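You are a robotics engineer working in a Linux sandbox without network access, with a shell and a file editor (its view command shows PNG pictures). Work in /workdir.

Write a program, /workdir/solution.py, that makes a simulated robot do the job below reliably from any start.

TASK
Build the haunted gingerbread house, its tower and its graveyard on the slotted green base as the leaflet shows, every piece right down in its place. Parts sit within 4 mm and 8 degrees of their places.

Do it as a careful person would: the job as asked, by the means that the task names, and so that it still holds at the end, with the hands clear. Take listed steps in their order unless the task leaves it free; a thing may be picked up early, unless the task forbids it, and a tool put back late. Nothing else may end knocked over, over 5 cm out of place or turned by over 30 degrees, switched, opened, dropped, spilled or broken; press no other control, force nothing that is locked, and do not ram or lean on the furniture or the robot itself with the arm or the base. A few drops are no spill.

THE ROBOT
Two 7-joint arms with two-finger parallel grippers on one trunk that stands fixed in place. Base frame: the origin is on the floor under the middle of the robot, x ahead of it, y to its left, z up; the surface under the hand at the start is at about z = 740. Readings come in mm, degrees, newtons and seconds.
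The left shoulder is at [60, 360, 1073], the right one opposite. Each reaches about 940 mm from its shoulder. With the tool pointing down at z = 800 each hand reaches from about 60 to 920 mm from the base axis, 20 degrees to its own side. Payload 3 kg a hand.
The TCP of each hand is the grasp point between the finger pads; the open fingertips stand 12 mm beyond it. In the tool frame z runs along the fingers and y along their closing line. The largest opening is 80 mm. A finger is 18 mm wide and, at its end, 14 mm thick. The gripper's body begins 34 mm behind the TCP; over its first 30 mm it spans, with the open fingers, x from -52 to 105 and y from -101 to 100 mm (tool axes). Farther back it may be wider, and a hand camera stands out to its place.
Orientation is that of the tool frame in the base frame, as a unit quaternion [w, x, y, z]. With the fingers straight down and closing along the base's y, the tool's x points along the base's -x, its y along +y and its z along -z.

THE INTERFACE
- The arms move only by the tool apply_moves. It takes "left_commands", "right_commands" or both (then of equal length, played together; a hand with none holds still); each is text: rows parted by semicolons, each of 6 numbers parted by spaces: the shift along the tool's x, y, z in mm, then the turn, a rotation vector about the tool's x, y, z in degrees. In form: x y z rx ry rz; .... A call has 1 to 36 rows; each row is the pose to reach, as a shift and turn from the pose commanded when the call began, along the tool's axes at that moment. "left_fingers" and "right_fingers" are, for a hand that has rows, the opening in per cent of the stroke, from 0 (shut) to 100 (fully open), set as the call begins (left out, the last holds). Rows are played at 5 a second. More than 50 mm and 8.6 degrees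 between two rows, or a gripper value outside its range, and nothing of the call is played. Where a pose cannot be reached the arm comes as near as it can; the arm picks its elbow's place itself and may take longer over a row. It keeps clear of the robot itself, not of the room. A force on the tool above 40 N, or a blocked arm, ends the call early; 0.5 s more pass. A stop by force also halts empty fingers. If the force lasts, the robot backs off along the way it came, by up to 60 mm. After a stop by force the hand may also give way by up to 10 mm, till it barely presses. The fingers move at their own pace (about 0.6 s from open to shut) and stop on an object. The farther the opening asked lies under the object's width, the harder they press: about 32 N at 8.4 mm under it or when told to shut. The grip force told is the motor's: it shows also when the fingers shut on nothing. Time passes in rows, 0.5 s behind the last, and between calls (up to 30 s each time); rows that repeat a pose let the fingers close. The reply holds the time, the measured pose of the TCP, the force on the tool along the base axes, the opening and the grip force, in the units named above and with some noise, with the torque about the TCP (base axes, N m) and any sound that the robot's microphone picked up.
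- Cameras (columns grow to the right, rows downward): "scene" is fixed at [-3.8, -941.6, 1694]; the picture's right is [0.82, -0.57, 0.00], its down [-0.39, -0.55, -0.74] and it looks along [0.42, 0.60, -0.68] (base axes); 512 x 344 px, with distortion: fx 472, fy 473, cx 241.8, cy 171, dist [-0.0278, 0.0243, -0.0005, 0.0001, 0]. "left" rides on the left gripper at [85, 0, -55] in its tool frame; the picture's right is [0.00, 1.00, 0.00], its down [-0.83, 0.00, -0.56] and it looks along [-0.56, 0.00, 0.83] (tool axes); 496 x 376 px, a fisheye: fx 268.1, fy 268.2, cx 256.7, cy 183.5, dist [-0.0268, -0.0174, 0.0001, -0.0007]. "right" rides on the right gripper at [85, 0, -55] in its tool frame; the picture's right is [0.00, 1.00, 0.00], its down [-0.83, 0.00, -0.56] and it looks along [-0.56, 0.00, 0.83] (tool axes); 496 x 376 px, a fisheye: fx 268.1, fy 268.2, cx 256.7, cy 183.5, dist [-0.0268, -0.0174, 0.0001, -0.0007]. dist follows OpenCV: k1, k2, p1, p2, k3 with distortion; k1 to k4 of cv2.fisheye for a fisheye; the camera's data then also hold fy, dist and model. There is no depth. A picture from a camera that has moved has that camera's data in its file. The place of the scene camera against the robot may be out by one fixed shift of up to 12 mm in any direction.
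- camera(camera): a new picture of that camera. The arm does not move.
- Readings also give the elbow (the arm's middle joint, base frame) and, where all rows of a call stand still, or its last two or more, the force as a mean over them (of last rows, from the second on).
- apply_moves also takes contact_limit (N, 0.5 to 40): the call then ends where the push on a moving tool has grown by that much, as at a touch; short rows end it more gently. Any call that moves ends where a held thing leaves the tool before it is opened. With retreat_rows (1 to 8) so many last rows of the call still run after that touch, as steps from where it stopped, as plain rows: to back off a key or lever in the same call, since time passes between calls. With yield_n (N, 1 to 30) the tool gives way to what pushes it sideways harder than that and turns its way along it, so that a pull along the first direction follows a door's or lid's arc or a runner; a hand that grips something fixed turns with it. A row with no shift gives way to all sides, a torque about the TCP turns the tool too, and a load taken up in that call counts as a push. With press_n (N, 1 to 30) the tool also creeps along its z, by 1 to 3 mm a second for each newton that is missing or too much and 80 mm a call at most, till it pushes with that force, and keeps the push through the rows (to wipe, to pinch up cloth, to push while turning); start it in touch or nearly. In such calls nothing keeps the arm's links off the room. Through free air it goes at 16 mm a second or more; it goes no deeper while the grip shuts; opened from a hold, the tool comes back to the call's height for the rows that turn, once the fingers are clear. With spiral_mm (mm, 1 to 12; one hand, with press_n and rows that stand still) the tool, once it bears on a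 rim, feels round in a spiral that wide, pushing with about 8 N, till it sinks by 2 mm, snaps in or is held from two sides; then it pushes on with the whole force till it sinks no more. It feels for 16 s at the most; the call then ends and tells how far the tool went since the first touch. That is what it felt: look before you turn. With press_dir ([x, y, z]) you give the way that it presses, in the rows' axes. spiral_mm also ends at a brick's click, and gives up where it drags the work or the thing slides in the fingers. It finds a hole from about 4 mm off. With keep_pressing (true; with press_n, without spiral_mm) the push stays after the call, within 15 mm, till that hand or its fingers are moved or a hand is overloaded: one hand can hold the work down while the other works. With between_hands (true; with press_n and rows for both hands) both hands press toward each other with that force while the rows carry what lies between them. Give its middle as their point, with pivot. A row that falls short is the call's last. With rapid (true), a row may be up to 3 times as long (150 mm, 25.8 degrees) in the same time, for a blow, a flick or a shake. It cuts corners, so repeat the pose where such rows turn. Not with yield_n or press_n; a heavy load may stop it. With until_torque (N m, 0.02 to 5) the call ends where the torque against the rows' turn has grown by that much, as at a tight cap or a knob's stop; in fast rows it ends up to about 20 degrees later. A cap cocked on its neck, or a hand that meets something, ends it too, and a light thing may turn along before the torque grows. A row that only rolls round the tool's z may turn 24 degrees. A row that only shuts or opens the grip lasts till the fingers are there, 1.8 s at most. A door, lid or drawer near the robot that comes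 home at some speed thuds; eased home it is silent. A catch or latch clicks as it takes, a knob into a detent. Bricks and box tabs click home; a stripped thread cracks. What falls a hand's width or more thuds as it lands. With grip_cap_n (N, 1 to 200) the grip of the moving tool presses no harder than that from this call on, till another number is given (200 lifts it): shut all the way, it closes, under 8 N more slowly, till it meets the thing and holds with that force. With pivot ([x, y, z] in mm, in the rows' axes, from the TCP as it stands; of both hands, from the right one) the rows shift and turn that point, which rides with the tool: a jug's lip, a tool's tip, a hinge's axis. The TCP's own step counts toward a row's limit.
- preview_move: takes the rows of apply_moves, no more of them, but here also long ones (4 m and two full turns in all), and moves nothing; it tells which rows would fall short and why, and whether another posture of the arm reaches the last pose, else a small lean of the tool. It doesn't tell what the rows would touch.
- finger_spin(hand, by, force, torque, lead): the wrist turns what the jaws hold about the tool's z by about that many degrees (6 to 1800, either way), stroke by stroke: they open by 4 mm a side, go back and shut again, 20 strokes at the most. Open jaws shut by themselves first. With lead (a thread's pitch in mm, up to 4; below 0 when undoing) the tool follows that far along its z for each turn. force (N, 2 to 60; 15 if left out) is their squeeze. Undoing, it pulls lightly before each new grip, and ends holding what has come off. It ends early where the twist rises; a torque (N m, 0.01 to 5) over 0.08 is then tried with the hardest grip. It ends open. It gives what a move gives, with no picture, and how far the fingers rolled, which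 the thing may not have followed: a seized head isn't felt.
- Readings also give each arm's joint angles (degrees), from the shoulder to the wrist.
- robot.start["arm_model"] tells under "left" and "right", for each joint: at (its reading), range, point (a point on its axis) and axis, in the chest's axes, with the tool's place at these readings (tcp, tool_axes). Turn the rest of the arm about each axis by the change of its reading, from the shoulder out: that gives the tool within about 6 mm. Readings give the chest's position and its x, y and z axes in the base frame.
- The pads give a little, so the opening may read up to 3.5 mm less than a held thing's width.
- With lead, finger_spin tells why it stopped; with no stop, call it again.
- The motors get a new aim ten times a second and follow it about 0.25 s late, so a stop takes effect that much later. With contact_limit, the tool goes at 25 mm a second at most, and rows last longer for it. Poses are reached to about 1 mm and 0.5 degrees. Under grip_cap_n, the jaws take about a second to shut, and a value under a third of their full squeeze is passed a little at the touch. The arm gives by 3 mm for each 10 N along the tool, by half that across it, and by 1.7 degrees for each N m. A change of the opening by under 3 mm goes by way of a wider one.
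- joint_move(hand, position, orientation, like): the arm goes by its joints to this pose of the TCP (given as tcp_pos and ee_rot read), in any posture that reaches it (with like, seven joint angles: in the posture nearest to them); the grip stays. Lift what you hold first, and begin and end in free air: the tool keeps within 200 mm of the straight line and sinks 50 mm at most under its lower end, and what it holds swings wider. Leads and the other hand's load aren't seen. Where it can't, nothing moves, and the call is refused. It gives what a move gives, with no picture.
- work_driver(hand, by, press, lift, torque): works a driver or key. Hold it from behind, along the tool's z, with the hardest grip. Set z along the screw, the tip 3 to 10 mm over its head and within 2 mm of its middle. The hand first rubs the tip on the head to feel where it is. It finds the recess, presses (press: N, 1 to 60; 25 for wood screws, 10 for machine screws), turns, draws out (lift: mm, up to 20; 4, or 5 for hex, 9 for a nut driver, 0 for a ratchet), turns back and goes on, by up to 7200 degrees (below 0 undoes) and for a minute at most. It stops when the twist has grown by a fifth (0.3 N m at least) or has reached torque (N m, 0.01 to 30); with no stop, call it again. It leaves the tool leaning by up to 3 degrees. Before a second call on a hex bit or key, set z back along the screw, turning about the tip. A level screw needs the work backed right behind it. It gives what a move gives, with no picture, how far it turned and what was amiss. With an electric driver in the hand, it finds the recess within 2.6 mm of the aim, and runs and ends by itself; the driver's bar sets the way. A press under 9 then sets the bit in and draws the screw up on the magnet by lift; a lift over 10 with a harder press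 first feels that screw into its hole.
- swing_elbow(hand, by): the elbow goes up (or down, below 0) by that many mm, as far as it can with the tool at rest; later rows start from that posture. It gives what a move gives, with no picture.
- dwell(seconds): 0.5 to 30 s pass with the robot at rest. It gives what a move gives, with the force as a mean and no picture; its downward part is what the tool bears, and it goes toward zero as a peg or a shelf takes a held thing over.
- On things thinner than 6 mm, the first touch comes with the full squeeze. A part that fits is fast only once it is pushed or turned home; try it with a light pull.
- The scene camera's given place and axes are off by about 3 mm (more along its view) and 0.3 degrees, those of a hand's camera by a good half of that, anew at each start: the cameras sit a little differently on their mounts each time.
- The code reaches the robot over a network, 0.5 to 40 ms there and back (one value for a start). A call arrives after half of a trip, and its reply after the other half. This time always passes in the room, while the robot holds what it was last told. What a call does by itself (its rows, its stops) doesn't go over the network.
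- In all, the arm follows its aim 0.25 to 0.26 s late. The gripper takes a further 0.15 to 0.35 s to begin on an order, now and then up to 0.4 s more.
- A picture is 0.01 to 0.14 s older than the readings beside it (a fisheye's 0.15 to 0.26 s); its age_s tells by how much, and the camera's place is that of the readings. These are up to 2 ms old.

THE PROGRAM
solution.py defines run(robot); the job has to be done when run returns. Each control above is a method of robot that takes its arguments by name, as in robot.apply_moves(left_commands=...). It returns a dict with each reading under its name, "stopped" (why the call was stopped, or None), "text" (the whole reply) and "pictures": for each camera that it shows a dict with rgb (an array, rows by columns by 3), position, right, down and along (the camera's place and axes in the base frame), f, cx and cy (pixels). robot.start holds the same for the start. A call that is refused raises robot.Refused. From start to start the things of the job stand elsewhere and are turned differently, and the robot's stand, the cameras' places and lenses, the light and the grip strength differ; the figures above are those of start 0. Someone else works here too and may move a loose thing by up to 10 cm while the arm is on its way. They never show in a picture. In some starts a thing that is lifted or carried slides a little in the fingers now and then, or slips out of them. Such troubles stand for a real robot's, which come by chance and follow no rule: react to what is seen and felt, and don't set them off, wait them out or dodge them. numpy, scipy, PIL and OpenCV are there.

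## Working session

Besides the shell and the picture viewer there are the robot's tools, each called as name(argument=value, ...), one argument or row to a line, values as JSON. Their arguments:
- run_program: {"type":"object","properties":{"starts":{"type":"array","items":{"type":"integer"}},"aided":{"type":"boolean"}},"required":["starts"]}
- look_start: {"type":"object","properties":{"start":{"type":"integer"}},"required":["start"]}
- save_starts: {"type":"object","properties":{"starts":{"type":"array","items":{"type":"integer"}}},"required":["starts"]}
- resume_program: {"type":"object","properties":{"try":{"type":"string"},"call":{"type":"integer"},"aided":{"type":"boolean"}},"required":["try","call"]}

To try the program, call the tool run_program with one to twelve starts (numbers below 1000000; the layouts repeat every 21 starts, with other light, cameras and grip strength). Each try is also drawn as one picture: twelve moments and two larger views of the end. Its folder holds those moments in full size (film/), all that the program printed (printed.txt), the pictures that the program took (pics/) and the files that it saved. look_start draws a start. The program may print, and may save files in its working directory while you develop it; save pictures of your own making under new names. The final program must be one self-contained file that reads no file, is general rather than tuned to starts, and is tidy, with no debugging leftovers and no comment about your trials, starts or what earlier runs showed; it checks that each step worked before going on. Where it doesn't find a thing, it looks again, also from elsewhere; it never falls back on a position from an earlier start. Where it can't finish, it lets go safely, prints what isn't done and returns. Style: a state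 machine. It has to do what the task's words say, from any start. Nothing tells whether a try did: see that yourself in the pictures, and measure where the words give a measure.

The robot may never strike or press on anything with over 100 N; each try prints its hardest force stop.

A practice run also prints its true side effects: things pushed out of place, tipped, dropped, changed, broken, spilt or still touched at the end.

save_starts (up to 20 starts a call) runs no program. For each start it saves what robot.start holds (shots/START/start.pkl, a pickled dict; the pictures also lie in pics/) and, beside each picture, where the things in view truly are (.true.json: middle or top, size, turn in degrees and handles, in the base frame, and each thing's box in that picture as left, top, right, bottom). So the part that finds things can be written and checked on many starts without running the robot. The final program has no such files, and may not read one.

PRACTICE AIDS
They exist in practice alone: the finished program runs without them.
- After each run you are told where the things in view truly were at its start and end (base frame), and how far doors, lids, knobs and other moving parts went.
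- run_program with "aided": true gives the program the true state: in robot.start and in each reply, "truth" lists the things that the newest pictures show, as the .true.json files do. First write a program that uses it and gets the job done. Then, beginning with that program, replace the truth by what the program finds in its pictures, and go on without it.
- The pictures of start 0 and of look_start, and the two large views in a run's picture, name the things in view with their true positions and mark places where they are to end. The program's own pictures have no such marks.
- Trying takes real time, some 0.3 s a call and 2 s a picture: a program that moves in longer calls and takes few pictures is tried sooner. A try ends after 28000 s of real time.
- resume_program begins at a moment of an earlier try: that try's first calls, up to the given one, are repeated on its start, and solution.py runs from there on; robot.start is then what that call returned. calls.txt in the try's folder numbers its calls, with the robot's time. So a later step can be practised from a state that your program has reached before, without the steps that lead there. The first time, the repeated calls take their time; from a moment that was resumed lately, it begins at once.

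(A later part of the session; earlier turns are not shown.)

View /workdir/dev/a.png

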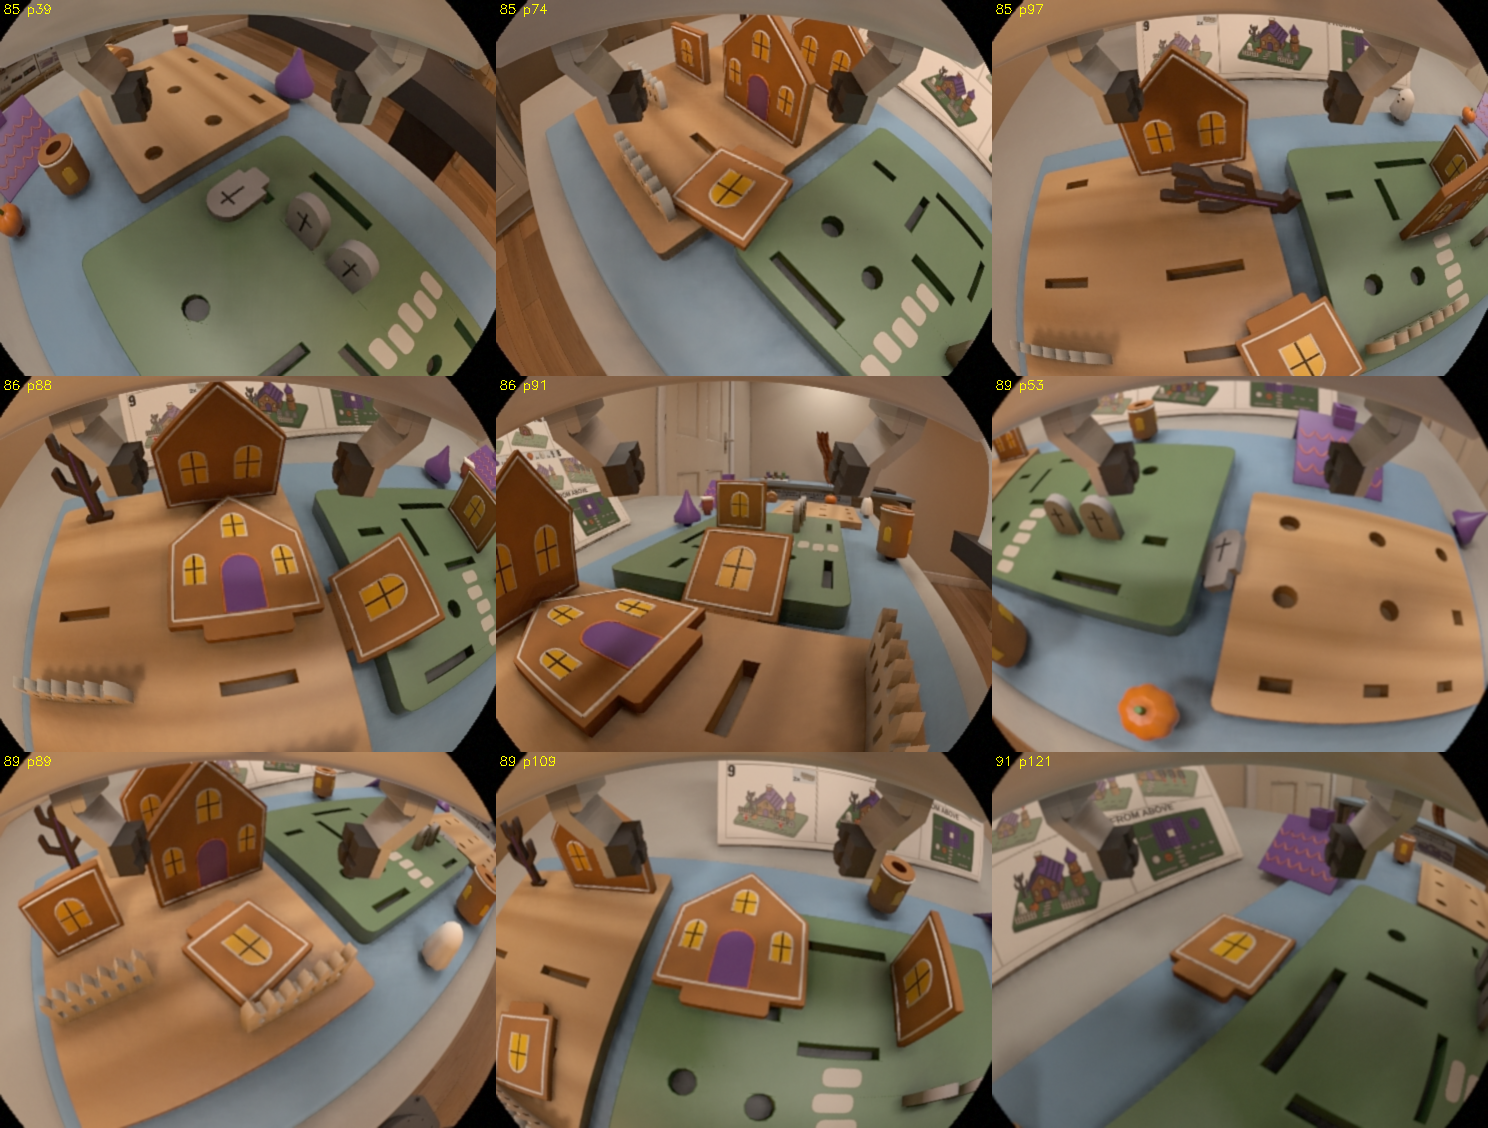

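```bash
cd /workdir/dev; wc src/*.py; cat src/10_geom.py src/20_kit.py
```

```text
   230   1199   9384 src/10_geom.py
   225   1591  11033 src/20_kit.py
   190   1409  10454 src/30_arm.py
   246   1442  12359 src/40_world.py
   199   1270  10349 src/45_plan.py
   190    998   9467 src/50_body.py
   358   2295  19021 src/60_view.py
   238   1576  12959 src/70_search.py
   281   1797  15378 src/80_eyes.py
   359   1698  16377 src/90_builder.py
  2516  15275 126781 total
"""Builds the haunted gingerbread house on its slotted base, in the order of the leaflet.

Every part is modelled as a few convex solids. The models are fitted to the hand cameras'
pictures, grasps are chosen against them, and a state machine (class Builder) takes each part
from where it is seen to its place. Lengths are in mm, angles in degrees, poses are 4x4 matrices.
"""
from collections import Counter
from copy import deepcopy
from dataclasses import dataclass, field
from enum import Enum, auto
from functools import cache, cached_property, lru_cache, partial
from itertools import product

import cv2
import numpy as np
from scipy.sparse.csgraph import dijkstra
from scipy.spatial import ConvexHull
from scipy.spatial.transform import Rotation

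# ----------------------------------------------------------------------------------------------
# Geometry
# ----------------------------------------------------------------------------------------------

UP = np.array([0.0, 0.0, 1.0])


def pose_of(place=(0, 0, 0), rotation=np.eye(3)):
    pose = np.eye(4)
    pose[:3, :3], pose[:3, 3] = rotation, place
    return pose


def shift(x=0.0, y=0.0, z=0.0):
    return pose_of((x, y, z))


def turn(x=0.0, y=0.0, z=0.0):
    """The turn by a rotation vector, as a pose."""
    return pose_of(rotation=Rotation.from_rotvec([x, y, z], degrees=True).as_matrix())


def inverse(pose):
    return np.linalg.inv(pose)


def carry(pose, points):
    """The points, given in the frame of the pose (or of each pose), in the frame outside it."""
    place = pose[:3, 3] if pose.ndim == 2 else pose[..., None, :3, 3]
    return points @ np.swapaxes(pose[..., :3, :3], -1, -2) + place


def unit(vectors):
    return vectors / np.maximum(np.linalg.norm(vectors, axis=-1, keepdims=True), 1e-9)


def dot(a, b):
    return (a * b).sum(-1)


def rotation_vector(rotation):
    return Rotation.from_matrix(rotation).as_rotvec(degrees=True)


def angle_between(a, b):
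    return np.degrees(np.arccos(np.clip(dot(unit(a), unit(b)), -1, 1)))


def yaw_of(pose):
    return np.degrees(np.arctan2(pose[1, 0], pose[0, 0]))


def apart(a, b):
    """The distance and the angle between two poses."""
    return np.linalg.norm(a[:3, 3] - b[:3, 3]), np.linalg.norm(rotation_vector(a[:3, :3].T @ b[:3, :3]))


def along_line(a, b, spacing):
    """Points spread evenly between a and b, and the length that each stands for."""
    length = np.linalg.norm(b - a)
    count = max(1, round(length / spacing))
    return a + np.outer((np.arange(count) + 0.5) / count, b - a), length / count


# A point on an edge: its direction, the normals of the two faces, and the way into the material.
EDGE = np.dtype([("at", float, 3), ("along", float, 3), ("one", float, 3), ("other", float, 3),
                 ("inward", float, 3), ("length", float), ("colour", int)])
# A point on a face.
SPOT = np.dtype([("at", float, 3), ("normal", float, 3), ("area", float), ("colour", int)])


def edge_points(a, b, one, other, inward, colour, spacing):
    points, length = along_line(a, b, spacing)
    return [(p, unit(b - a), one, other, unit(inward), length, colour) for p in points]


class Solid:
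    """A convex piece of one colour."""

    def __init__(self, corners, colour, spacing=3.5):
        hull = ConvexHull(np.array(corners, float))
        self.colour, self.corners = colour, hull.points[hull.vertices]
        self.planes = np.unique(hull.equations.round(4), axis=0)
        edges, spots = [], []
        for i, triangle in enumerate(hull.simplices):
            normal = hull.equations[i, :3]
            for k, j in enumerate(hull.neighbors[i]):
                beside = hull.equations[j, :3]
                if j > i and normal @ beside < 0.9999:
                    a, b = hull.points[np.delete(triangle, k)]
                    edges += edge_points(a, b, normal, beside, -normal - beside, colour, spacing)
            a, b, c = hull.points[triangle]
            area = np.linalg.norm(np.cross(b - a, c - a)) / 2
            count = max(1, round(area / (1.6 * spacing) ** 2))
            for n in range(count):
                u, v = np.sqrt((n + 0.5) / count), (0.5 + 0.618 * n) % 1
                spots.append((a + u * (b - a + v * (c - b)), normal, area / count, colour))
        self.edges, self.spots = np.array(edges, EDGE), np.array(spots, SPOT)

    def outside(self, points):
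        """How far the points lie outside the solid (below zero: inside)."""
        return (points @ self.planes[:, :3].T + self.planes[:, 3]).max(-1)

    def entry(self, eye, rays):
        """How far each ray from the eye runs until it enters the solid (inf if it misses)."""
        slope = rays @ self.planes[:, :3].T
        reach = -(eye @ self.planes[:, :3].T + self.planes[:, 3]) / np.where(slope == 0, 1e-12, slope)
        enter = np.where(slope < 0, reach, 0).max(1)
        return np.where(enter < np.where(slope >= 0, reach, np.inf).min(1), enter, np.inf)


def block(x, y, z, colour, spacing=3.5):
    return Solid(list(product(x, y, z)), colour, spacing)


def square(width, z, colour):
    return block((-width / 2, width / 2), (-width / 2, width / 2), z, colour)


def plate(outline, thickness, colour):
    """A flat piece with this outline in x and z."""
    return Solid([(x, y, z) for x, z in outline for y in (-thickness / 2, thickness / 2)], colour)


def circle(radius, count=20):
    angles = np.linspace(0, 2 * np.pi, count, endpoint=False)
    return radius * np.column_stack([np.cos(angles), np.sin(angles)])


def lathe(profile, colour):
    """A round piece about z with this profile of radius and height."""
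    return Solid([(x, y, z) for radius, z in profile for x, y in circle(radius)], colour)


def rectangle(width, depth):
    return np.array([(-1, -1), (1, -1), (1, 1), (-1, 1)]) * (width / 2, depth / 2)


def slab(x, y, z, rounding, colour):
    """A level board with rounded corners."""
    ring = circle(rounding, 12)
    inner = product((x[0] + rounding, x[1] - rounding), (y[0] + rounding, y[1] - rounding))
    return Solid([(u, v, w) for corner in inner for u, v in ring + corner for w in z], colour, 9)


def rim(outline, middle, colour):
    """The edge points of a level outline that has this colour around it."""
    corners = np.column_stack([outline, np.zeros(len(outline))]) + middle
    edges = []
    for a, b in zip(corners, np.roll(corners, -1, 0)):
        edges += edge_points(a, b, UP, -UP, np.cross(b - a, UP), colour, 6.0)
    return np.array(edges, EDGE)


def piping(outline, colour):
    """The points of a raised line that runs round this outline in x and z on both faces of a panel."""
    edges = []
    for side in (-1, 1):
        corners, face = np.array([(x, 4 * side, z) for x, z in outline], float), np.array([0.0, side, 0])
        for a, b in zip(corners, np.roll(corners, -1, 0)):
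            edges += edge_points(a, b, face, -face, np.cross(b - a, face) - face, colour, 4.5)
    return np.array(edges, EDGE)


class Shape:
    """Convex solids that move as one, and rims drawn on them."""

    def __init__(self, solids, rims=()):
        self.solids = solids
        self.corners = np.concatenate([s.corners for s in solids])
        self.middle = (self.corners.min(0) + self.corners.max(0)) / 2
        self.radius = np.linalg.norm(self.corners - self.middle, axis=1).max()
        edges, spots = np.concatenate([s.edges for s in solids]), np.concatenate([s.spots for s in solids])
        self.spots = spots[self.outside(spots["at"] + 0.3 * spots["normal"]) > 0]
        self.edges = np.concatenate([edges, *rims])
        self.skin = np.concatenate([self.corners, edges["at"], self.spots["at"]])

    def outside(self, points):
        return np.min([s.outside(points) for s in self.solids], axis=0)

    def entry(self, pose, eye, rays):
        """How far each ray runs until it meets the shape at this pose."""
        eye, rays = carry(inverse(pose), eye), rays @ pose[:3, :3]
        reach = np.full(len(rays), np.inf)
        near = np.linalg.norm(np.cross(rays, self.middle - eye), axis=1) < self.radius
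        if near.any():
            reach[near] = np.min([s.entry(eye, rays[near]) for s in self.solids], axis=0)
        return reach

    def outline(self, pose, eye):
        """The edge points of the shape at this pose that the eye sees against something else."""
        eye, edges = carry(inverse(pose), eye), self.edges
        sight = unit(edges["at"] - eye)
        keep = dot(sight, edges["one"]) * dot(sight, edges["other"]) < 0
        edges, sight = edges[keep], sight[keep]
        outward = np.cross(sight, edges["along"])
        edges["length"] *= np.linalg.norm(outward, axis=1)
        outward = -unit(outward) * np.sign(dot(outward, edges["inward"]))[:, None]
        flat = dot(edges["one"], edges["other"]) < -0.999
        beside, reach = unit(edges["at"] + 0.7 * outward - eye), np.linalg.norm(edges["at"] - eye, axis=1)
        keep = np.ones(len(edges), bool)
        for solid in self.solids:
            met = solid.entry(eye, beside)
            hidden = np.where(edges["colour"] == solid.colour, met < np.inf, met < reach + 1)
            keep &= np.where(flat, met > reach - 6, ~hidden)
        edges = edges[keep]
        edges["at"], edges["along"] = carry(pose, edges["at"]), edges["along"] @ pose[:3, :3].T
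        edges["inward"] = -outward[keep] @ pose[:3, :3].T
        return edges


# ----------------------------------------------------------------------------------------------
# The kit. A part's frame has z up and its origin where the part's tab or peg meets its body.
# ----------------------------------------------------------------------------------------------

PALE, BLUE, WOOD, GREEN, BISCUIT, PURPLE, ORANGE, BRICK, STONE, LIQUORICE, YELLOW, BLACK, ICING = range(13)

TABLE_Z, RACK_Z, BASE_Z = 740.0, 764.5, 768.0
PEG, PANEL, PLAY = 9.5, 7.0, 1.0


@dataclass(eq=False)
class Kind:
    """A sort of part.
    holds: places for the pads, as (middle, heading of the closing line, its slant, cost).
    peg: the length of its tab, or the sort of its peg.
    sides: in how many headings it has the same form; faces: in how many it also looks the same.
    rests: the tilts at which it can rest. marks: spots of colour that tell how it is turned."""
    name: str
    shape: Shape
    holds: list
    peg: object = None
    sides: int = 2
    faces: int = 2
    rests: tuple = (0, 90)
    marks: np.ndarray = None

    def twist(self, steps):
        return turn(z=360 * steps / self.sides)

    def fits(self, peg):
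        """Whether it can stand in the slot or hole that is made for this tab or peg."""
        if all(isinstance(length, (int, float)) for length in (peg, self.peg)):
            return peg >= self.peg
        return peg is not None and peg == self.peg


ACROSS, ALONG, ROUND = 0, 90, 24


def tab(length, colour):
    return block((-length / 2, length / 2), (-PANEL / 2, PANEL / 2), (-PEG, 0), colour)


def round_peg(colour):
    return lathe([(6.0, -PEG), (6.9, 1 - PEG), (6.9, 0)], colour)


def marks(colour, *places):
    """Spots of this colour at these (place, normal)."""
    return np.array([(place, normal, 1, colour) for place, normal in places], SPOT)


def face_holds(*places):
    """Holds across a panel's thickness at these (x, z, cost) and at their mirror images."""
    return [((side * x, 0, z), ACROSS, 0, cost) for x, z, cost in places for side in {1, -1 if x else 1}]


def middle_holds(heading, *places):
    """Holds on a part's axis at these (z, cost)."""
    return [((0, 0, z), heading, 0, cost) for z, cost in places]


def gable(name, tab_length):
    wall = plate([(-45, 0), (45, 0), (45, 59.5), (0, 104.5), (-45, 59.5)], PANEL, BISCUIT)
    holds = face_holds((0, 84, 0), (0, 91, 0.2), (12, 76, 0.1), (23, 65, 0.1), (34, 52, 0.3), (34, 32, 0.5))
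    holds += [((side * 15.2, 0, 77.5), ALONG, side * 22.5, 5) for side in (-1, 1)]
    icing = piping([(-42, 4), (42, 4), (42, 58), (0, 100), (-42, 58)], ICING)
    return Kind(name, Shape([wall, tab(tab_length, BISCUIT)], [icing]), holds, tab_length)


def side_wall():
    wall = block((-30.5, 30.5), (-PANEL / 2, PANEL / 2), (0, 58), BISCUIT)
    holds = face_holds((0, 47, 0), (0, 53, 0.2), (20, 48, 0.2), (23, 53, 0.4))
    holds += middle_holds(ALONG, (47, 0.2), (53, 0.3), (32, 0.2))
    icing = piping([(-27.5, 4), (27.5, 4), (27.5, 55), (-27.5, 55)], ICING)
    return Kind("side wall", Shape([wall, tab(40, BISCUIT)], [icing]), holds, 40)


def fence():
    solids = [tab(56, STONE), block((-36.5, 36.5), (-PANEL / 2, PANEL / 2), (0, 7), STONE),
              block((-36.5, 36.5), (-PANEL / 2, PANEL / 2), (14.5, 19), STONE)]
    solids += [plate([(x - 3.5, 7), (x + 3.5, 7), (x + 3.5, 23), (x, 28.5), (x - 3.5, 23)], PANEL, STONE)
               for x in range(-33, 34, 11)]
    holds = face_holds((0, 14, 0), (0, 20, 0.2), (11, 16, 0.1), (22, 16, 0.2), (27.5, 19, 0.4))
    return Kind("fence", Shape(solids), holds + middle_holds(ALONG, (15, 0.8), (19, 0.9)), 56)


def gravestone():
    head = [(x, 22 + z) for x, z in circle(13, 16) if z > -1] + [(-13, 0), (13, 0)]
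    holds = face_holds((0, 20, 0), (0, 27, 0.1), (6, 23, 0.2), (8, 27, 0.3))
    holds += middle_holds(ALONG, (18, 0.1), (25, 0.3))
    for askew in (-30, 30):
        holds += [((*3 * turn(z=ALONG + askew)[:2, 0], 22), ALONG + askew, 0, 1.5)]
    return Kind("gravestone", Shape([plate(head, PANEL, STONE), tab(16, STONE)]), holds, 16)


def tree():
    solids = [tab(21.5, LIQUORICE), block((-12.5, 12.5), (-PANEL / 2, PANEL / 2), (0, 6), LIQUORICE),
              plate([(-5, 6), (5, 6), (4.2, 79), (0, 82), (-4.2, 79)], PANEL, LIQUORICE)]
    for side in (-1, 1):
        for a, b, radius in (((0, 32), (18, 44), 3), ((18, 44), (20, 58), 3),
                             ((0, 62), (12, 73), 2.6), ((12, 73), (13.5, 87), 2.6)):
            ends = [(side * (x + u), z + v) for x, z in (a, b) for u, v in circle(radius, 8)]
            solids.append(plate(ends, PANEL, LIQUORICE))
    holds = face_holds((0, 68, 0), (0, 75, 0.2), (0, 58, 0.2)) + middle_holds(ALONG, (81, 0.7), (55, 0.5))
    return Kind("tree", Shape(solids), holds, 21.5)


def roof():
    slopes = [plate([(0, 51), (0, 58.2), (side * 58.2, 0), (side * 51, 0)], 91.5, PURPLE) for side in (-1, 1)]
    holds = middle_holds(ACROSS, (68, 0.1), (71, 0.2)) + middle_holds(ALONG, (63, 0), (67, 0.1))
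    holds += [((45, y, 9.6), ALONG, 135, 3) for y in (-33, 0, 33)]
    return Kind("roof", Shape(slopes + [square(22, (48, 72.4), PURPLE)]), holds)


def drum(name, radius, height, window_z):
    body = lathe([(radius, 0), (radius, height)], BISCUIT)
    holds = middle_holds(ACROSS, (height - 22, 0), (height - 13, 0.05), (height - 6, 0.3))

    def around(headings, *heights):
        normals = [turn(z=heading)[:3, 0] for heading in headings]
        return [(radius * normal + z * UP, normal) for normal in normals for z in heights]

    across = [heading + 57 * aside / radius for heading in range(0, 360, 90) for aside in range(-4, 5, 2)]
    windows, ring = around(across, window_z - 5, window_z + 4), around(range(0, 360, 9), height - 1.3)
    looks = np.concatenate([marks(YELLOW, *windows), marks(ICING, *ring)])
    return Kind(name, Shape([body, round_peg(BISCUIT)]), holds, "round", ROUND, 4, (0, 90, 180), looks)


def spire():
    solids = [lathe([(20.3, 0), (21.2, 5), (19.3, 11), (15, 18), (9.2, 26)], PURPLE),
              lathe([(9.2, 26), (0.8, 48.4)], PURPLE), round_peg(PURPLE)]
    return Kind("spire", Shape(solids), middle_holds(ACROSS, (7, 0), (11, 0.1)), "round", ROUND, ROUND, (0, 31, 116))


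def chimney():
    cap = [(x, y, z) for width, z in ((21.6, 19.7), (21.6, 23), (19.6, 24.5)) for x, y in rectangle(width, width)]
    solids = [square(12, (-PEG, 0), BRICK), square(18, (0, 19.7), BRICK), Solid(cap, PALE)]
    return Kind("chimney", Shape(solids), middle_holds(ACROSS, (17, 0), (22, 0.1)), "square", 4, 4, (0, 84, 180))


def pumpkin():
    solids = [lathe([(8, 0), (12.7, 4), (14.3, 9), (14.2, 13), (12.4, 18), (7, 21)], ORANGE), round_peg(ORANGE),
              square(3.4, (20.5, 27), ORANGE)]
    holds = middle_holds(ACROSS, (12, 0), (15, 0.2))
    return Kind("pumpkin", Shape(solids), holds, "round", ROUND, ROUND, (0, 58, 145), marks(BLACK, ((0, 0, 23), UP)))


def ghost():
    body = lathe([(14.4, 0), (13.2, 12), (11.7, 22), (9.8, 29), (7.4, 34), (4.4, 37), (1, 38.8)], PALE)
    holds = middle_holds(ACROSS, (13, 0), (19, 0.1), (24, 0.4))
    face = marks(BLACK, ((-4.3, -10.1, 27.3), (-0.4, -0.9, 0.2)), ((4.3, -10.1, 27.3), (0.4, -0.9, 0.2)),
                 ((0, -12.2, 20.3), (0, -1, 0.1)))
    return Kind("ghost", Shape([body, round_peg(PALE)]), holds, "round", ROUND, 1, (0, 98), face)


KINDS = {kind.name: kind for kind in (
    side_wall(), gable("window gable", 70), gable("door gable", 50), roof(), drum("wide drum", 20, 52, 22),
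    drum("slim drum", 16, 40, 19), spire(), chimney(), pumpkin(), ghost(), tree(), gravestone(), fence())}


@dataclass(eq=False)
class Place:
    """Where a part may be put: its pose on the base, on the bench or on the part named. The leaflet's
    places have the number of their step and, once it is there, their part. Where there is no
    socket, the part just lies."""
    step: int
    kind: str
    pose: np.ndarray
    on: str = "base"
    socket: bool = True
    part: object = None


def leaflet_places():
    return [Place(2, "side wall", shift(16.5, 30) @ turn(z=90)), Place(2, "side wall", shift(-66.5, 30) @ turn(z=90)),
            Place(2, "window gable", shift(-25, 65)), Place(3, "door gable", shift(-25, -5)),
            Place(4, "roof", shift(-25, 30, 53.2)),
            Place(5, "wide drum", shift(72, 42)), Place(5, "slim drum", shift(z=52), "wide drum"),
            Place(6, "spire", shift(z=40), "slim drum"), Place(6, "chimney", shift(z=72.6), "roof"),
            Place(7, "pumpkin", shift(-66, -40)), Place(7, "ghost", shift(-108, -34)),
            Place(7, "tree", shift(-110, 40)),
            Place(8, "gravestone", shift(32, -36)), Place(8, "gravestone", shift(70, -36)),
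            Place(8, "gravestone", shift(108, -36)),
            Place(9, "fence", shift(-90, -76)), Place(9, "fence", shift(70, -76))]


def base_shape():
    """The green base, with its origin in the middle of its top."""
    slots = [(-25, 65, 70, PANEL), (-25, -5, 50, PANEL), (-66.5, 30, PANEL, 40), (16.5, 30, PANEL, 40),
             (-110, 40, 22, PANEL), (32, -36, 16, PANEL), (70, -36, 16, PANEL), (108, -36, 16, PANEL),
             (-90, -76, 56, PANEL), (70, -76, 56, PANEL)]
    rims = [rim(rectangle(w + PLAY, d + PLAY), (x, y, 0), GREEN) for x, y, w, d in slots]
    rims += [rim(circle(7.7, 12), (x, y, 0), GREEN) for x, y in ((72, 42), (-108, -34), (-66, -40))]
    rims += [rim(rectangle(23.1, 10.6), (-25 + 2 * (-1) ** n, -20 - 15 * n, 0.6), GREEN) for n in range(5)]
    return Shape([slab((-142, 142), (-92, 92), (-16, 0), 8, GREEN)], rims)


# The bench is the mat with its two racks; its origin is the mat's middle, level with the racks' tops.
RACK_SLOTS = [("window gable", -215, 100), ("tree", -320, 100), ("door gable", -215, 10), ("side wall", -320, 10),
              ("side wall", -215, -45), ("fence", -320, -45), ("fence", -215, -100),
              ("gravestone", 195, -112), ("gravestone", 253, -112), ("gravestone", 311, -112)]
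RACK_HOLES = [("wide drum", 195, 0), ("slim drum", 265, 0), ("spire", 335, 0), ("pumpkin", 195, -60), ("ghost", 265, -60),
              ("chimney", 335, -60)]


def bench_shape():
    slabs = [slab((-387, 387), (-162, 162), (-24.5, -12.5), 5, BLUE),
             slab((-365, -164), (-122, 122), (-12.5, 0), 6, WOOD), slab((165, 365), (-130, 30), (-12.5, 0), 6, WOOD)]
    return Shape(slabs, [rim(rectangle(13, 13) if name == "chimney" else circle(7.7, 12), (x, y, 0), WOOD)
                         for name, x, y in RACK_HOLES])


def leaflet_shape():
    """The leaning sheet and its green view from above, with the origin in the middle of its foot."""
    lean = shift(z=2) @ turn(x=-28.5)
    boxes = ((((-210, 210), (0, 3), (0, 299)), PALE), (((73, 179), (-1.5, 0), (12, 80)), GREEN),
             (((95, 137), (-2, -1.5), (41, 74)), PURPLE))
    return Shape([Solid(carry(lean, np.array(list(product(*box)), float)), colour, 9) for box, colour in boxes])


BASE, BENCH, LEAFLET = base_shape(), bench_shape(), leaflet_shape()
PATH = Shape([block((-39, -11), (-86, -14), (0, 0.6), PALE, 100)])
```

```bash
cd /workdir/dev; cat src/30_arm.py src/40_world.py
```

```text
# ----------------------------------------------------------------------------------------------
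# The robot's body
# ----------------------------------------------------------------------------------------------

HANDS = ("left", "right")
OTHER = {"left": "right", "right": "left"}
STROKE = 80.0
DOWN = turn(y=180)
# The hand's camera in the tool's frame; its axes are the picture's right, down and line of sight.
LENS = pose_of((85, 0, -55), np.array([[0, 1, 0], [-0.8263, 0, -0.5632], [-0.5632, 0, 0.8263]]).T)

# Boxes (x, y, z ranges in the tool's frame): a finger, with y counted from its pad, and the hand.
FINGER = [((-9, 9), (0, 13.4), (-4.5, 12.4)), ((-10, 10), (8, 19.5), (-13, -4.5)), ((-10.5, 10.5), (10, 26), (-34, -13))]
PALM = [((-18, 18), (-96, 96), (-42, -34)), ((-22, 22), (-103, 103), (-78, -40)), ((-30, 30), (-103, 103), (-105, -78)),
        ((-52, -22), (-16, 16), (-82, -43)), ((74, 110), (-14, 14), (-80, -45)), ((28, 76), (-6, 6), (-97, -66)),
        ((-45, 45), (-45, 45), (-200, -100)), ((0, 80), (-80, 0), (-150, -105)), ((-8, 8), (-100, -45), (-122, -105))]
HAND_BALLS = np.array([(0, 0, -12, 30), (0, -72, -70, 45), (0, -25, -70, 48), (0, 25, -70, 48), (0, 72, -70, 45),
                       (0, -40, -10, 28), (0, 40, -10, 28), (90, 0, -63, 26), (-35, 0, -62, 30), (0, 0, -140, 55),
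                       (45, -45, -128, 40)], float)
PAD_Z, TIP_Z, APPROACH, BERTH = 4.0, 12.4, 40.0, 42.0
MIRROR = np.array([1, -1, 1])


def gripper_boxes(gap, sweep=0.0):
    """The low and high corners of the gripper's boxes, drawn out backwards by sweep."""
    finger = np.array(FINGER, float) + [[0], [gap / 2], [0]]
    boxes = np.sort(np.concatenate([finger, finger * MIRROR[:, None], PALM]), axis=2)
    return boxes[..., 0] - (0, 0, sweep), boxes[..., 1]


def box_depth(points, boxes):
    """How deep each point lies in the boxes (below zero: outside)."""
    low, high = boxes
    return np.minimum(points[:, None] - low, high - points[:, None]).min(2).max(1)


def box_skin(boxes, spacing, sweep=0.0):
    """Points on the outside of these boxes, drawn out backwards by sweep."""
    low, high = np.array(boxes, float)[..., 0] - (0, 0, sweep), np.array(boxes, float)[..., 1]
    points = np.array([point for a, b in zip(low, high) for point in product(
        *(np.linspace(u, v, 1 + int(np.ceil((v - u) / spacing))) for u, v in zip(a, b)))])
    return points[box_depth(points, (low, high)) < 0.1]


FINGER_SKIN, PALM_SKIN = box_skin(FINGER, 4.5), box_skin(PALM[:6], 9)
WRIST_SKIN = box_skin(PALM[6:], 20)


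@dataclass
class Grasps:
    """All grasps of a kind: the tool's poses in the part's frame by side and number, the part's
    width between the pads and the cost by number."""
    tools: np.ndarray
    widths: np.ndarray
    costs: np.ndarray


def pad_points(kind, heading, lean):
    """Where on the pads (x, z, cost) a hold may lie with the tool at this lean: in their middle; from the
    side also at their tips, and on a panel's rim at their corners, as a lying part needs."""
    points, tilt = [(0, PAD_Z, 0)], np.radians(90 - abs(lean))
    if kind.sides > 2 and abs(lean) >= 60:
        points.append((0, PAD_Z + 4, 1.6))
    if kind.sides == 2 and kind.peg and heading == ALONG and 35 < abs(lean) < 145:
        inset = min(9, 1.2 / max(abs(np.sin(tilt)), 0.01))
        points.append(((9 - inset) * np.sign(lean * tilt), TIP_Z - (2.4 - inset * abs(np.sin(tilt))) / np.cos(tilt),
                       2 + 3 * abs(tilt)))
    return points


@cache
def grasps_of(kind):
    """Each hold of the kind, with the tool leaning about the closing line as far as it can."""
    found = []
    leans = range(-135, 136, 15) if kind.sides == ROUND else range(-130, 131, 10)
    for (middle, heading, slant, cost), lean in product(kind.holds, leans):
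        for x, z, price in pad_points(kind, heading, lean):
            tool = shift(*middle) @ turn(y=slant) @ turn(z=heading) @ turn(y=lean) @ DOWN @ shift(-x, 0, -z)
            skin = carry(inverse(tool), kind.shape.skin)
            pinched = skin[(np.abs(skin[:, [0, 2]] - (0, PAD_Z)) < 9).all(1), 1]
            width, aside = np.ptp(pinched), (pinched.max() + pinched.min()) / 2
            if width < STROKE - 4 and box_depth(skin - (0, aside, 0), gripper_boxes(width + 3, APPROACH)).max() < -1:
                found.append((tool @ shift(y=aside), width, cost + price))
    tools, widths, costs = map(np.array, zip(*found))
    return Grasps(np.array([kind.twist(side) @ tools for side in range(kind.sides)]), widths, costs)


class Arm:
    """An arm's kinematics, from the robot's own description. Works on many postures at once. Its rival
    is the other arm when parked, as balls."""

    def __init__(self, model, chest):
        self.at = np.array(model["at"], float)
        self.low, self.high = np.array(model["range"], float).T
        self.points = carry(chest, np.array(model["point"], float))
        self.axes = unit(np.array(model["axis"], float)) @ chest[:3, :3].T
        tool_axes = Rotation.from_matrix(np.array(model["tool_axes"], float).T).as_matrix()
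        self.tool = chest @ pose_of(model["tcp"], tool_axes)
        self.shoulder = self.points[0]
        self.roll_sign = np.sign(self.axes[6] @ self.tool[:3, 2])
        self.home = self.solve((shift(370, 1.45 * self.shoulder[1], 1080) @ DOWN)[None])[0][0]
        self.trunk = np.array([(*(self.shoulder - (0, 0, drop)), 110) for drop in (0, 150, 300)])
        self.rival = None

    def forward(self, joints):
        """The tool's poses, and a point on each joint's axis with that axis."""
        moved = np.tile(np.eye(4), (len(joints), 1, 1))
        points, axes = [], []
        for point, axis, change in zip(self.points, self.axes, np.radians(joints - self.at).T):
            points.append(moved[:, :3, :3] @ point + moved[:, :3, 3])
            axes.append(moved[:, :3, :3] @ axis)
            cross = np.cross(np.eye(3), axis)
            step = np.tile(np.eye(4), (len(joints), 1, 1))
            step[:, :3, :3] += np.sin(change)[:, None, None] * cross + (1 - np.cos(change))[:, None, None] * (cross @ cross)
            step[:, :3, 3] = point - step[:, :3, :3] @ point
            moved = moved @ step
        return moved @ self.tool, np.stack(points, 1), np.stack(axes, 1)

    def step_towards(self, joints, goals, ease):
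        """One damped step towards the goals that also eases the elbow up. Returns joints and misses."""
        tools, points, axes = self.forward(joints)
        twist = Rotation.from_matrix(goals[:, :3, :3] @ tools[:, :3, :3].transpose(0, 2, 1)).as_rotvec()
        error = np.hstack([(goals[:, :3, 3] - tools[:, :3, 3]) / 300, twist])
        miss = np.linalg.norm(error, axis=1)
        error *= np.minimum(1, 0.4 / np.maximum(miss, 1e-9))[:, None]
        rates = np.concatenate([np.cross(axes, tools[:, None, :3, 3] - points) / 300, axes], 2)
        wish = -ease * np.radians(joints) * (0, 0, 1, 0, 0.3, 0, 0)
        stiffness = rates.transpose(0, 2, 1) @ rates + (1e-4 + 0.05 * miss ** 2)[:, None, None] * np.eye(6)
        wanted = error - (wish[:, None] @ rates)[:, 0]
        change = (rates @ np.linalg.solve(stiffness, wanted[..., None]))[..., 0] + wish
        joints = joints + np.degrees(np.clip(change, -0.4, 0.4))
        joints[:, :6] = np.clip(joints[:, :6], self.low[:6] + (4, 4, 4, 24, 4, 6), self.high[:6] - 4)
        return joints, 300 * miss

    def solve(self, goals, joints=None):
        """An elbow-up posture for each goal, near the joints if given, and its strain (inf where the
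        goal is out of reach)."""
        if not len(goals):
            return np.zeros((0, 7)), np.zeros(0)
        middle = (self.low[6] + self.high[6]) / 2
        if joints is None:
            reach = goals[:, :3, 3] - 200 * goals[:, :3, 2] - self.shoulder
            joints = np.tile([0.0, 25, 0, 105, 0, 50, 0], (len(goals), 1))
            joints[:, 0] = np.degrees(np.arctan2(reach[:, 1], reach[:, 0])) * np.sign(self.axes[0, 2])
            off = self.forward(joints)[0][:, :3, :3].transpose(0, 2, 1) @ goals[:, :3, :3]
            joints[:, 6] = self.roll_sign * np.degrees(np.arctan2(off[:, 1, 0] - off[:, 0, 1], off[:, 0, 0] + off[:, 1, 1]))
            for _ in range(14):
                joints, _ = self.step_towards(joints, goals, 0.3)
            joints[:, 6] = (joints[:, 6] - middle + 180) % 360 - 180 + middle
        for _ in range(8):
            joints, miss = self.step_towards(joints, goals, 0.0)
        return joints, np.where(miss < 0.5, self.strain(joints), np.inf)

    def strain(self, joints):
        """A cost for postures near full stretch, near a straight wrist or near a joint's end."""
        room = np.minimum(joints - self.low, self.high - joints)
        cost = (np.maximum(0, 62 - joints[:, 3]) / 20) ** 2 + (np.maximum(0, 22 - joints[:, 5]) / 16) ** 2
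        cost += ((np.maximum(0, 30 - room) / 20) ** 2 * (1, 1, 1, 0.3, 1, 0, 1)).sum(1) + (joints[:, 4] / 150) ** 2
        return np.where((room[:, 6] > 7) & (joints[:, 3] > 37), cost, np.inf)

    def balls(self, joints):
        """Balls (x, y, z, radius) that cover the arm, from the upper arm to the wrist."""
        tools, points, _ = self.forward(joints)
        elbow, wrist = points[:, 3], points[:, 4]
        head = tools[:, :3, 3] - 207 * tools[:, :3, 2]
        chain = [((self.shoulder + elbow) / 2, 80), (elbow, 95), (wrist, 68), (head, 55)]
        chain += [(elbow + share * (wrist - elbow), 72) for share in (0.3, 0.55, 0.8)]
        return np.stack([np.column_stack([middle, np.full(len(tools), radius)]) for middle, radius in chain], 1)

    def all_balls(self, joints):
        """Balls that cover the arm and its hand."""
        hand = np.tile(HAND_BALLS, (len(joints), 1, 1))
        hand[..., :3] = carry(self.forward(joints)[0], HAND_BALLS[:, :3])
        return np.concatenate([self.balls(joints), hand], 1)


def arms_of(start):
    """The two arms, from the robot's first reading."""
    chest = pose_of(start["chest position"], np.array(start["chest axes"]).T)
    arms = {hand: Arm(start["arm_model"][hand], chest) for hand in HANDS}
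    for hand, arm in arms.items():
        arms[OTHER[hand]].rival = arm.all_balls(arm.home[None])[0] + (0, 0, 0, BERTH)
    return arms


def ball_gap(sets, balls):
    """The gap between each set of balls and these balls."""
    return (np.linalg.norm(sets[..., None, :3] - balls[:, :3], axis=-1) - sets[..., None, 3] - balls[:, 3]).min((-1, -2))


# ----------------------------------------------------------------------------------------------
# What is on the table
# ----------------------------------------------------------------------------------------------

@dataclass(eq=False)
class Thing:
    """Something on the table. Its pose is None while it has not been seen, and doubt is how far
    that pose may be out. A seated part has its tab or peg in a slot or hole; faced is how
    clearly its marks have been seen; a fallen part may lie anyhow. What is no part always stands at
    its level. Misgrips are the tool's poses at which it could not be picked up, and stopovers
    counts how often it has been let go short of its place."""
    name: str
    shape: Shape
    kind: Kind = None
    pose: np.ndarray = None
    doubt: float = 0.0
    seated: bool = False
    level: float = None
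    faced: float = 0.0
    fallen: bool = False
    misgrips: list = field(default_factory=list)
    stopovers: int = 0

    @property
    def middle(self):
        return carry(self.pose, self.shape.middle)


def laid_on(heights, points, poses):
    """The poses moved up or down until one of the points, given in their frames, touches these heights."""
    points, poses = carry(poses, points), poses.copy()
    poses[..., 2, 3] += (heights(points) - points[..., 2]).max(-1)
    return poses


class World:
    def __init__(self):
        self.base, self.bench = Thing("base", BASE, level=BASE_Z), Thing("bench", BENCH, level=RACK_Z)
        self.leaflet = Thing("leaflet", LEAFLET, doubt=4, level=TABLE_Z)
        self.places = leaflet_places()
        self.racks = [Place(0, name, shift(x, y), "bench") for name, x, y in RACK_SLOTS + RACK_HOLES]
        self.parts = [Thing(place.kind, KINDS[place.kind].shape, KINDS[place.kind]) for place in self.places]

    def seen(self, *but):
        things = [self.base, self.bench, self.leaflet] + self.parts
        return [thing for thing in things if thing.pose is not None and thing not in but]

    def copy(self):
        things = [self.base, self.bench, self.leaflet] + self.parts
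        return deepcopy(self, {id(fixed): fixed for thing in things for fixed in (thing.shape, thing.kind)})

    def open_places(self):
        return [place for place in self.places if place.part is None]

    def spare_parts(self, kind=None):
        """The parts, of this kind if one is named, that are not yet in a place of the leaflet."""
        return [part for part in self.parts
                if kind in (None, part.name) and all(place.part is not part for place in self.places)]

    def fill(self, place, part):
        """Notes that the part stands in this place, where it has been seen but upright and right down."""
        goal = self.goal(place)
        heading = yaw_of(part.pose)
        if part.kind.sides != ROUND and part.kind.peg:
            heading = yaw_of(goal) + 360 / part.kind.sides * round((heading - yaw_of(goal)) * part.kind.sides / 360)
        place.part, part.pose = part, shift(*part.pose[:2, 3], goal[2, 3]) @ turn(z=heading)

    def reopen(self, part):
        for place in self.places:
            if place.part is part:
                place.part = None

    def below(self, place):
        """The place of the part that bears this one, if a part does."""
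        return next((other for other in self.places if other.kind == place.on), None)

    def bears(self, place):
        """Whether a part has been put on or over the part of this place."""
        return any(other.part and (other.on == place.kind or (other.kind == "roof" and place.step < other.step))
                   for other in self.places)

    def ground(self, place):
        """The base or the bench, whichever bears this place."""
        return self.bench if place.on == "bench" else self.base

    def goal(self, place):
        """The pose that the part of this place is to have, as things stand now."""
        below = self.below(place)
        if below is None:
            return self.ground(place).pose @ place.pose
        goal = self.goal(below) @ place.pose
        if below.part is not None:
            goal[:2, 3] = (below.part.pose @ place.pose)[:2, 3]
            if place.on == "roof":
                goal = goal @ turn(z=(yaw_of(below.part.pose) - yaw_of(goal) + 45) % 90 - 45)
        return goal

    def floor(self, points):
        """The height of the table, mat, rack or base under each point."""
        height = np.full(points.shape[:-1], TABLE_Z)
        for slab in (self.bench, self.base):
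            for solid in slab.shape.solids if slab.pose is not None else ():
                local, low, high = carry(inverse(slab.pose), points), solid.corners.min(0), solid.corners.max(0)
                over = ((local[..., :2] > low[:2]) & (local[..., :2] < high[:2])).all(-1)
                height[over] = np.maximum(height[over], slab.pose[2, 3] + high[2])
        return height

    def laid_down(self, shape, poses):
        return laid_on(self.floor, shape.corners, poses)

    def sockets(self, part):
        """The free slots and holes of the racks and the base in which the part can stand."""
        others = [other.pose[:3, 3] for other in self.seen(part) if other.kind]
        return [place for place in self.racks + self.places
                if place.on in ("base", "bench") and part.kind.fits(KINDS[place.kind].peg)
                and all(np.linalg.norm(other - self.goal(place)[:3, 3]) > 20 for other in others)]

    def borne_by(self, ground):
        """The parts that are seated on the base, or those on the bench."""
        seated = [part for part in self.seen() if part.seated]
        over = [np.abs(carry(inverse(self.base.pose), part.pose[:3, 3])) < BASE.corners.max(0) for part in seated]
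        return [part for part, (x, y, _) in zip(seated, over) if (x and y) == (ground is self.base)]

    def put_ground(self, ground, pose):
        """Gives the base or the bench a new pose; what is seated on it goes along."""
        for part in self.borne_by(ground):
            part.pose = pose @ inverse(ground.pose) @ part.pose
        ground.pose = pose


@lru_cache(maxsize=64)
def heights_of(shape, pose_bytes, doubt):
    """The shape's top as seen from above, on a millimetre grid, and that grid's first corner."""
    pose = np.frombuffer(pose_bytes).reshape(4, 4)
    corners, ceiling = carry(pose, shape.corners)[:, :2], 2000.0
    low, high = np.floor(corners.min(0) - doubt).astype(int), np.ceil(corners.max(0) + doubt).astype(int) + 1
    grid = np.mgrid[low[0]:high[0], low[1]:high[1]].reshape(2, -1).T
    eyes = carry(inverse(pose), np.column_stack([grid, np.full(len(grid), ceiling)]))
    depth = np.min([solid.entry(eyes, -pose[2:3, :3]) for solid in shape.solids], axis=0)
    heights = np.maximum(ceiling - depth, 0).reshape(high - low).astype(np.float32)
    return cv2.dilate(heights, cv2.getStructuringElement(cv2.MORPH_ELLIPSE, (2 * doubt + 1,) * 2)), low


class Terrain:
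    """The heights of the table and of these things on it, to keep the robot clear of them."""
    CORNER, CELLS, MARGINS = np.array([200, -850]), np.array([1050, 1600]), (0, 1, 2, 3, 5, 7, 10, 14, 20)

    def __init__(self, things):
        heights = np.full(self.CELLS, 4 * TABLE_Z, np.int16)
        for thing in things:
            patch, low = heights_of(thing.shape, thing.pose.tobytes(), round(thing.doubt))
            (x, y), (width, depth) = np.clip(low - self.CORNER, 0, self.CELLS - patch.shape), patch.shape
            heights[x:x + width, y:y + depth] = np.maximum(heights[x:x + width, y:y + depth], 4 * patch)
        self.layers = [heights]
        for margin in range(1, self.MARGINS[-1] + 1):
            heights = cv2.dilate(heights, cv2.getStructuringElement(cv2.MORPH_CROSS if margin % 2 else cv2.MORPH_RECT, (3, 3)))
            if margin in self.MARGINS:
                self.layers.append(heights)

    def cells(self, points):
        return tuple(np.moveaxis(np.clip(np.rint(points[..., :2] - self.CORNER).astype(int), 0, self.CELLS - 1), -1, 0))

    def heights(self, points):
        return self.layers[0][self.cells(points)] / 4

    def room(self, points):
        """For each set of points (the last two axes), its distance from the terrain, up to 20 mm."""
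        sets = points.reshape(-1, *points.shape[-2:])
        which, number = np.nonzero(sets[..., 2] < self.layers[0].max() / 4 + self.MARGINS[-1])
        near = sets[which, number]
        x, y = self.cells(near)
        each, doubtful = np.full(len(near), -np.inf), np.arange(len(near))
        for margin, layer in zip(self.MARGINS[::-1], self.layers[::-1]):
            doubtful = doubtful[each[doubtful] < margin]
            above = near[doubtful, 2] - layer[x[doubtful], y[doubtful]] / 4
            each[doubtful] = np.maximum(each[doubtful], np.minimum(margin, above))
        room = np.full(len(sets), float(self.MARGINS[-1]))
        np.minimum.at(room, which, each)
        return room.reshape(points.shape[:-2])

    def finger_room(self, tools, gaps):
        finger = FINGER_SKIN + np.multiply.outer(np.broadcast_to(gaps, len(tools)) / 2, (0, 1, 0))[:, None]
        return self.room(carry(tools, np.concatenate([finger, finger * MIRROR], 1)))

    def arm_room(self, tools, balls):
        """The room around the hand, less its fingers, and around the arm."""
        under = (balls[:, :, None, :3] + balls[:, :, None, 3:] * UNDERSIDE).reshape(-1, balls.shape[1] * len(UNDERSIDE), 3)
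        return np.min([self.room(carry(tools, PALM_SKIN)) - 3.5, self.room(carry(tools, WRIST_SKIN)) - 7,
                       self.room(under) - 5], axis=0)


UNDERSIDE = np.vstack([[(0, 0, -1)]] + [np.column_stack([circle(np.cos(dip), 10), np.full(10, -np.sin(dip))])
                                        for dip in (0, 0.5, 1)])


# ----------------------------------------------------------------------------------------------
# How to take hold of a part and where to put it
# ----------------------------------------------------------------------------------------------

@dataclass
class Stances:
    """An arm at a part in one pose, for every grasp (by side and number): the tool's pose, the
    posture, and the cost and the fingers' opening for picking the part up and for letting it go."""
    tools: np.ndarray
    joints: np.ndarray
    pick_cost: np.ndarray
    pick_opening: np.ndarray
    put_cost: np.ndarray
    put_opening: np.ndarray


def crowding(room):
    """The cost of having so little room."""
    return np.where(room > 0.4, (np.maximum(0, 7 - room) / 3.5) ** 2, np.inf)


def stances(terrain, arm, grasps, pose, seated):
    tools, sides = (pose @ grasps.tools).reshape(-1, 4, 4), len(grasps.tools)
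    widths = np.tile(grasps.widths, sides)
    lean = angle_between(tools[:, :3, 2], -UP)
    cost = np.where(lean < 86, np.tile(grasps.costs, sides) / 2 + (lean / 55) ** 2, np.inf)
    if not seated:
        slant = np.degrees(np.arcsin(np.abs(tools[:, 2, 1]).clip(0, 1)))
        cost += np.where(slant < 30, (slant / 12) ** 2, np.inf)
    joints, room = np.zeros((len(tools), 7)), np.zeros(len(tools))
    live = np.isfinite(cost)
    joints[live], strain = arm.solve(tools[live])
    cost[live] += np.maximum(strain, arm.solve(shift(z=APPROACH) @ tools[live], joints[live])[1])
    live = np.isfinite(cost)
    balls = arm.balls(joints[live])
    room[live] = np.minimum(terrain.arm_room(tools[live], balls), terrain.arm_room(tools[live] @ shift(z=-APPROACH), balls))
    live &= room > 0
    live[live] = ball_gap(arm.all_balls(joints[live]), arm.rival) > 45
    tables = []
    for slacks in (((18, 0), (11, 0.4), (7, 1.2)), ((10, 0), (6, 0.3), (3.5, 0.8))):
        costs = np.full((len(slacks), len(tools)), np.inf)
        openings = np.minimum(STROKE, widths + np.array(slacks)[:, :1])
        for n, (_, price) in enumerate(slacks):
            rooms = [terrain.finger_room(tools[live] @ shift(z=-back), gaps[live]) + 1.5
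                     for back, gaps in ((0, widths), (0, openings[n]), (APPROACH / 2, openings[n]))]
            tight = np.where(np.min(rooms, axis=0) > 2, np.min(rooms + [room[live]], axis=0), 0)
            costs[n, live] = cost[live] + price + crowding(tight)
        tables += [costs.min(0), openings[costs.argmin(0), np.arange(len(tools))]]
    return Stances(*(table.reshape(sides, -1, *table.shape[1:]) for table in [tools, joints] + tables))
```

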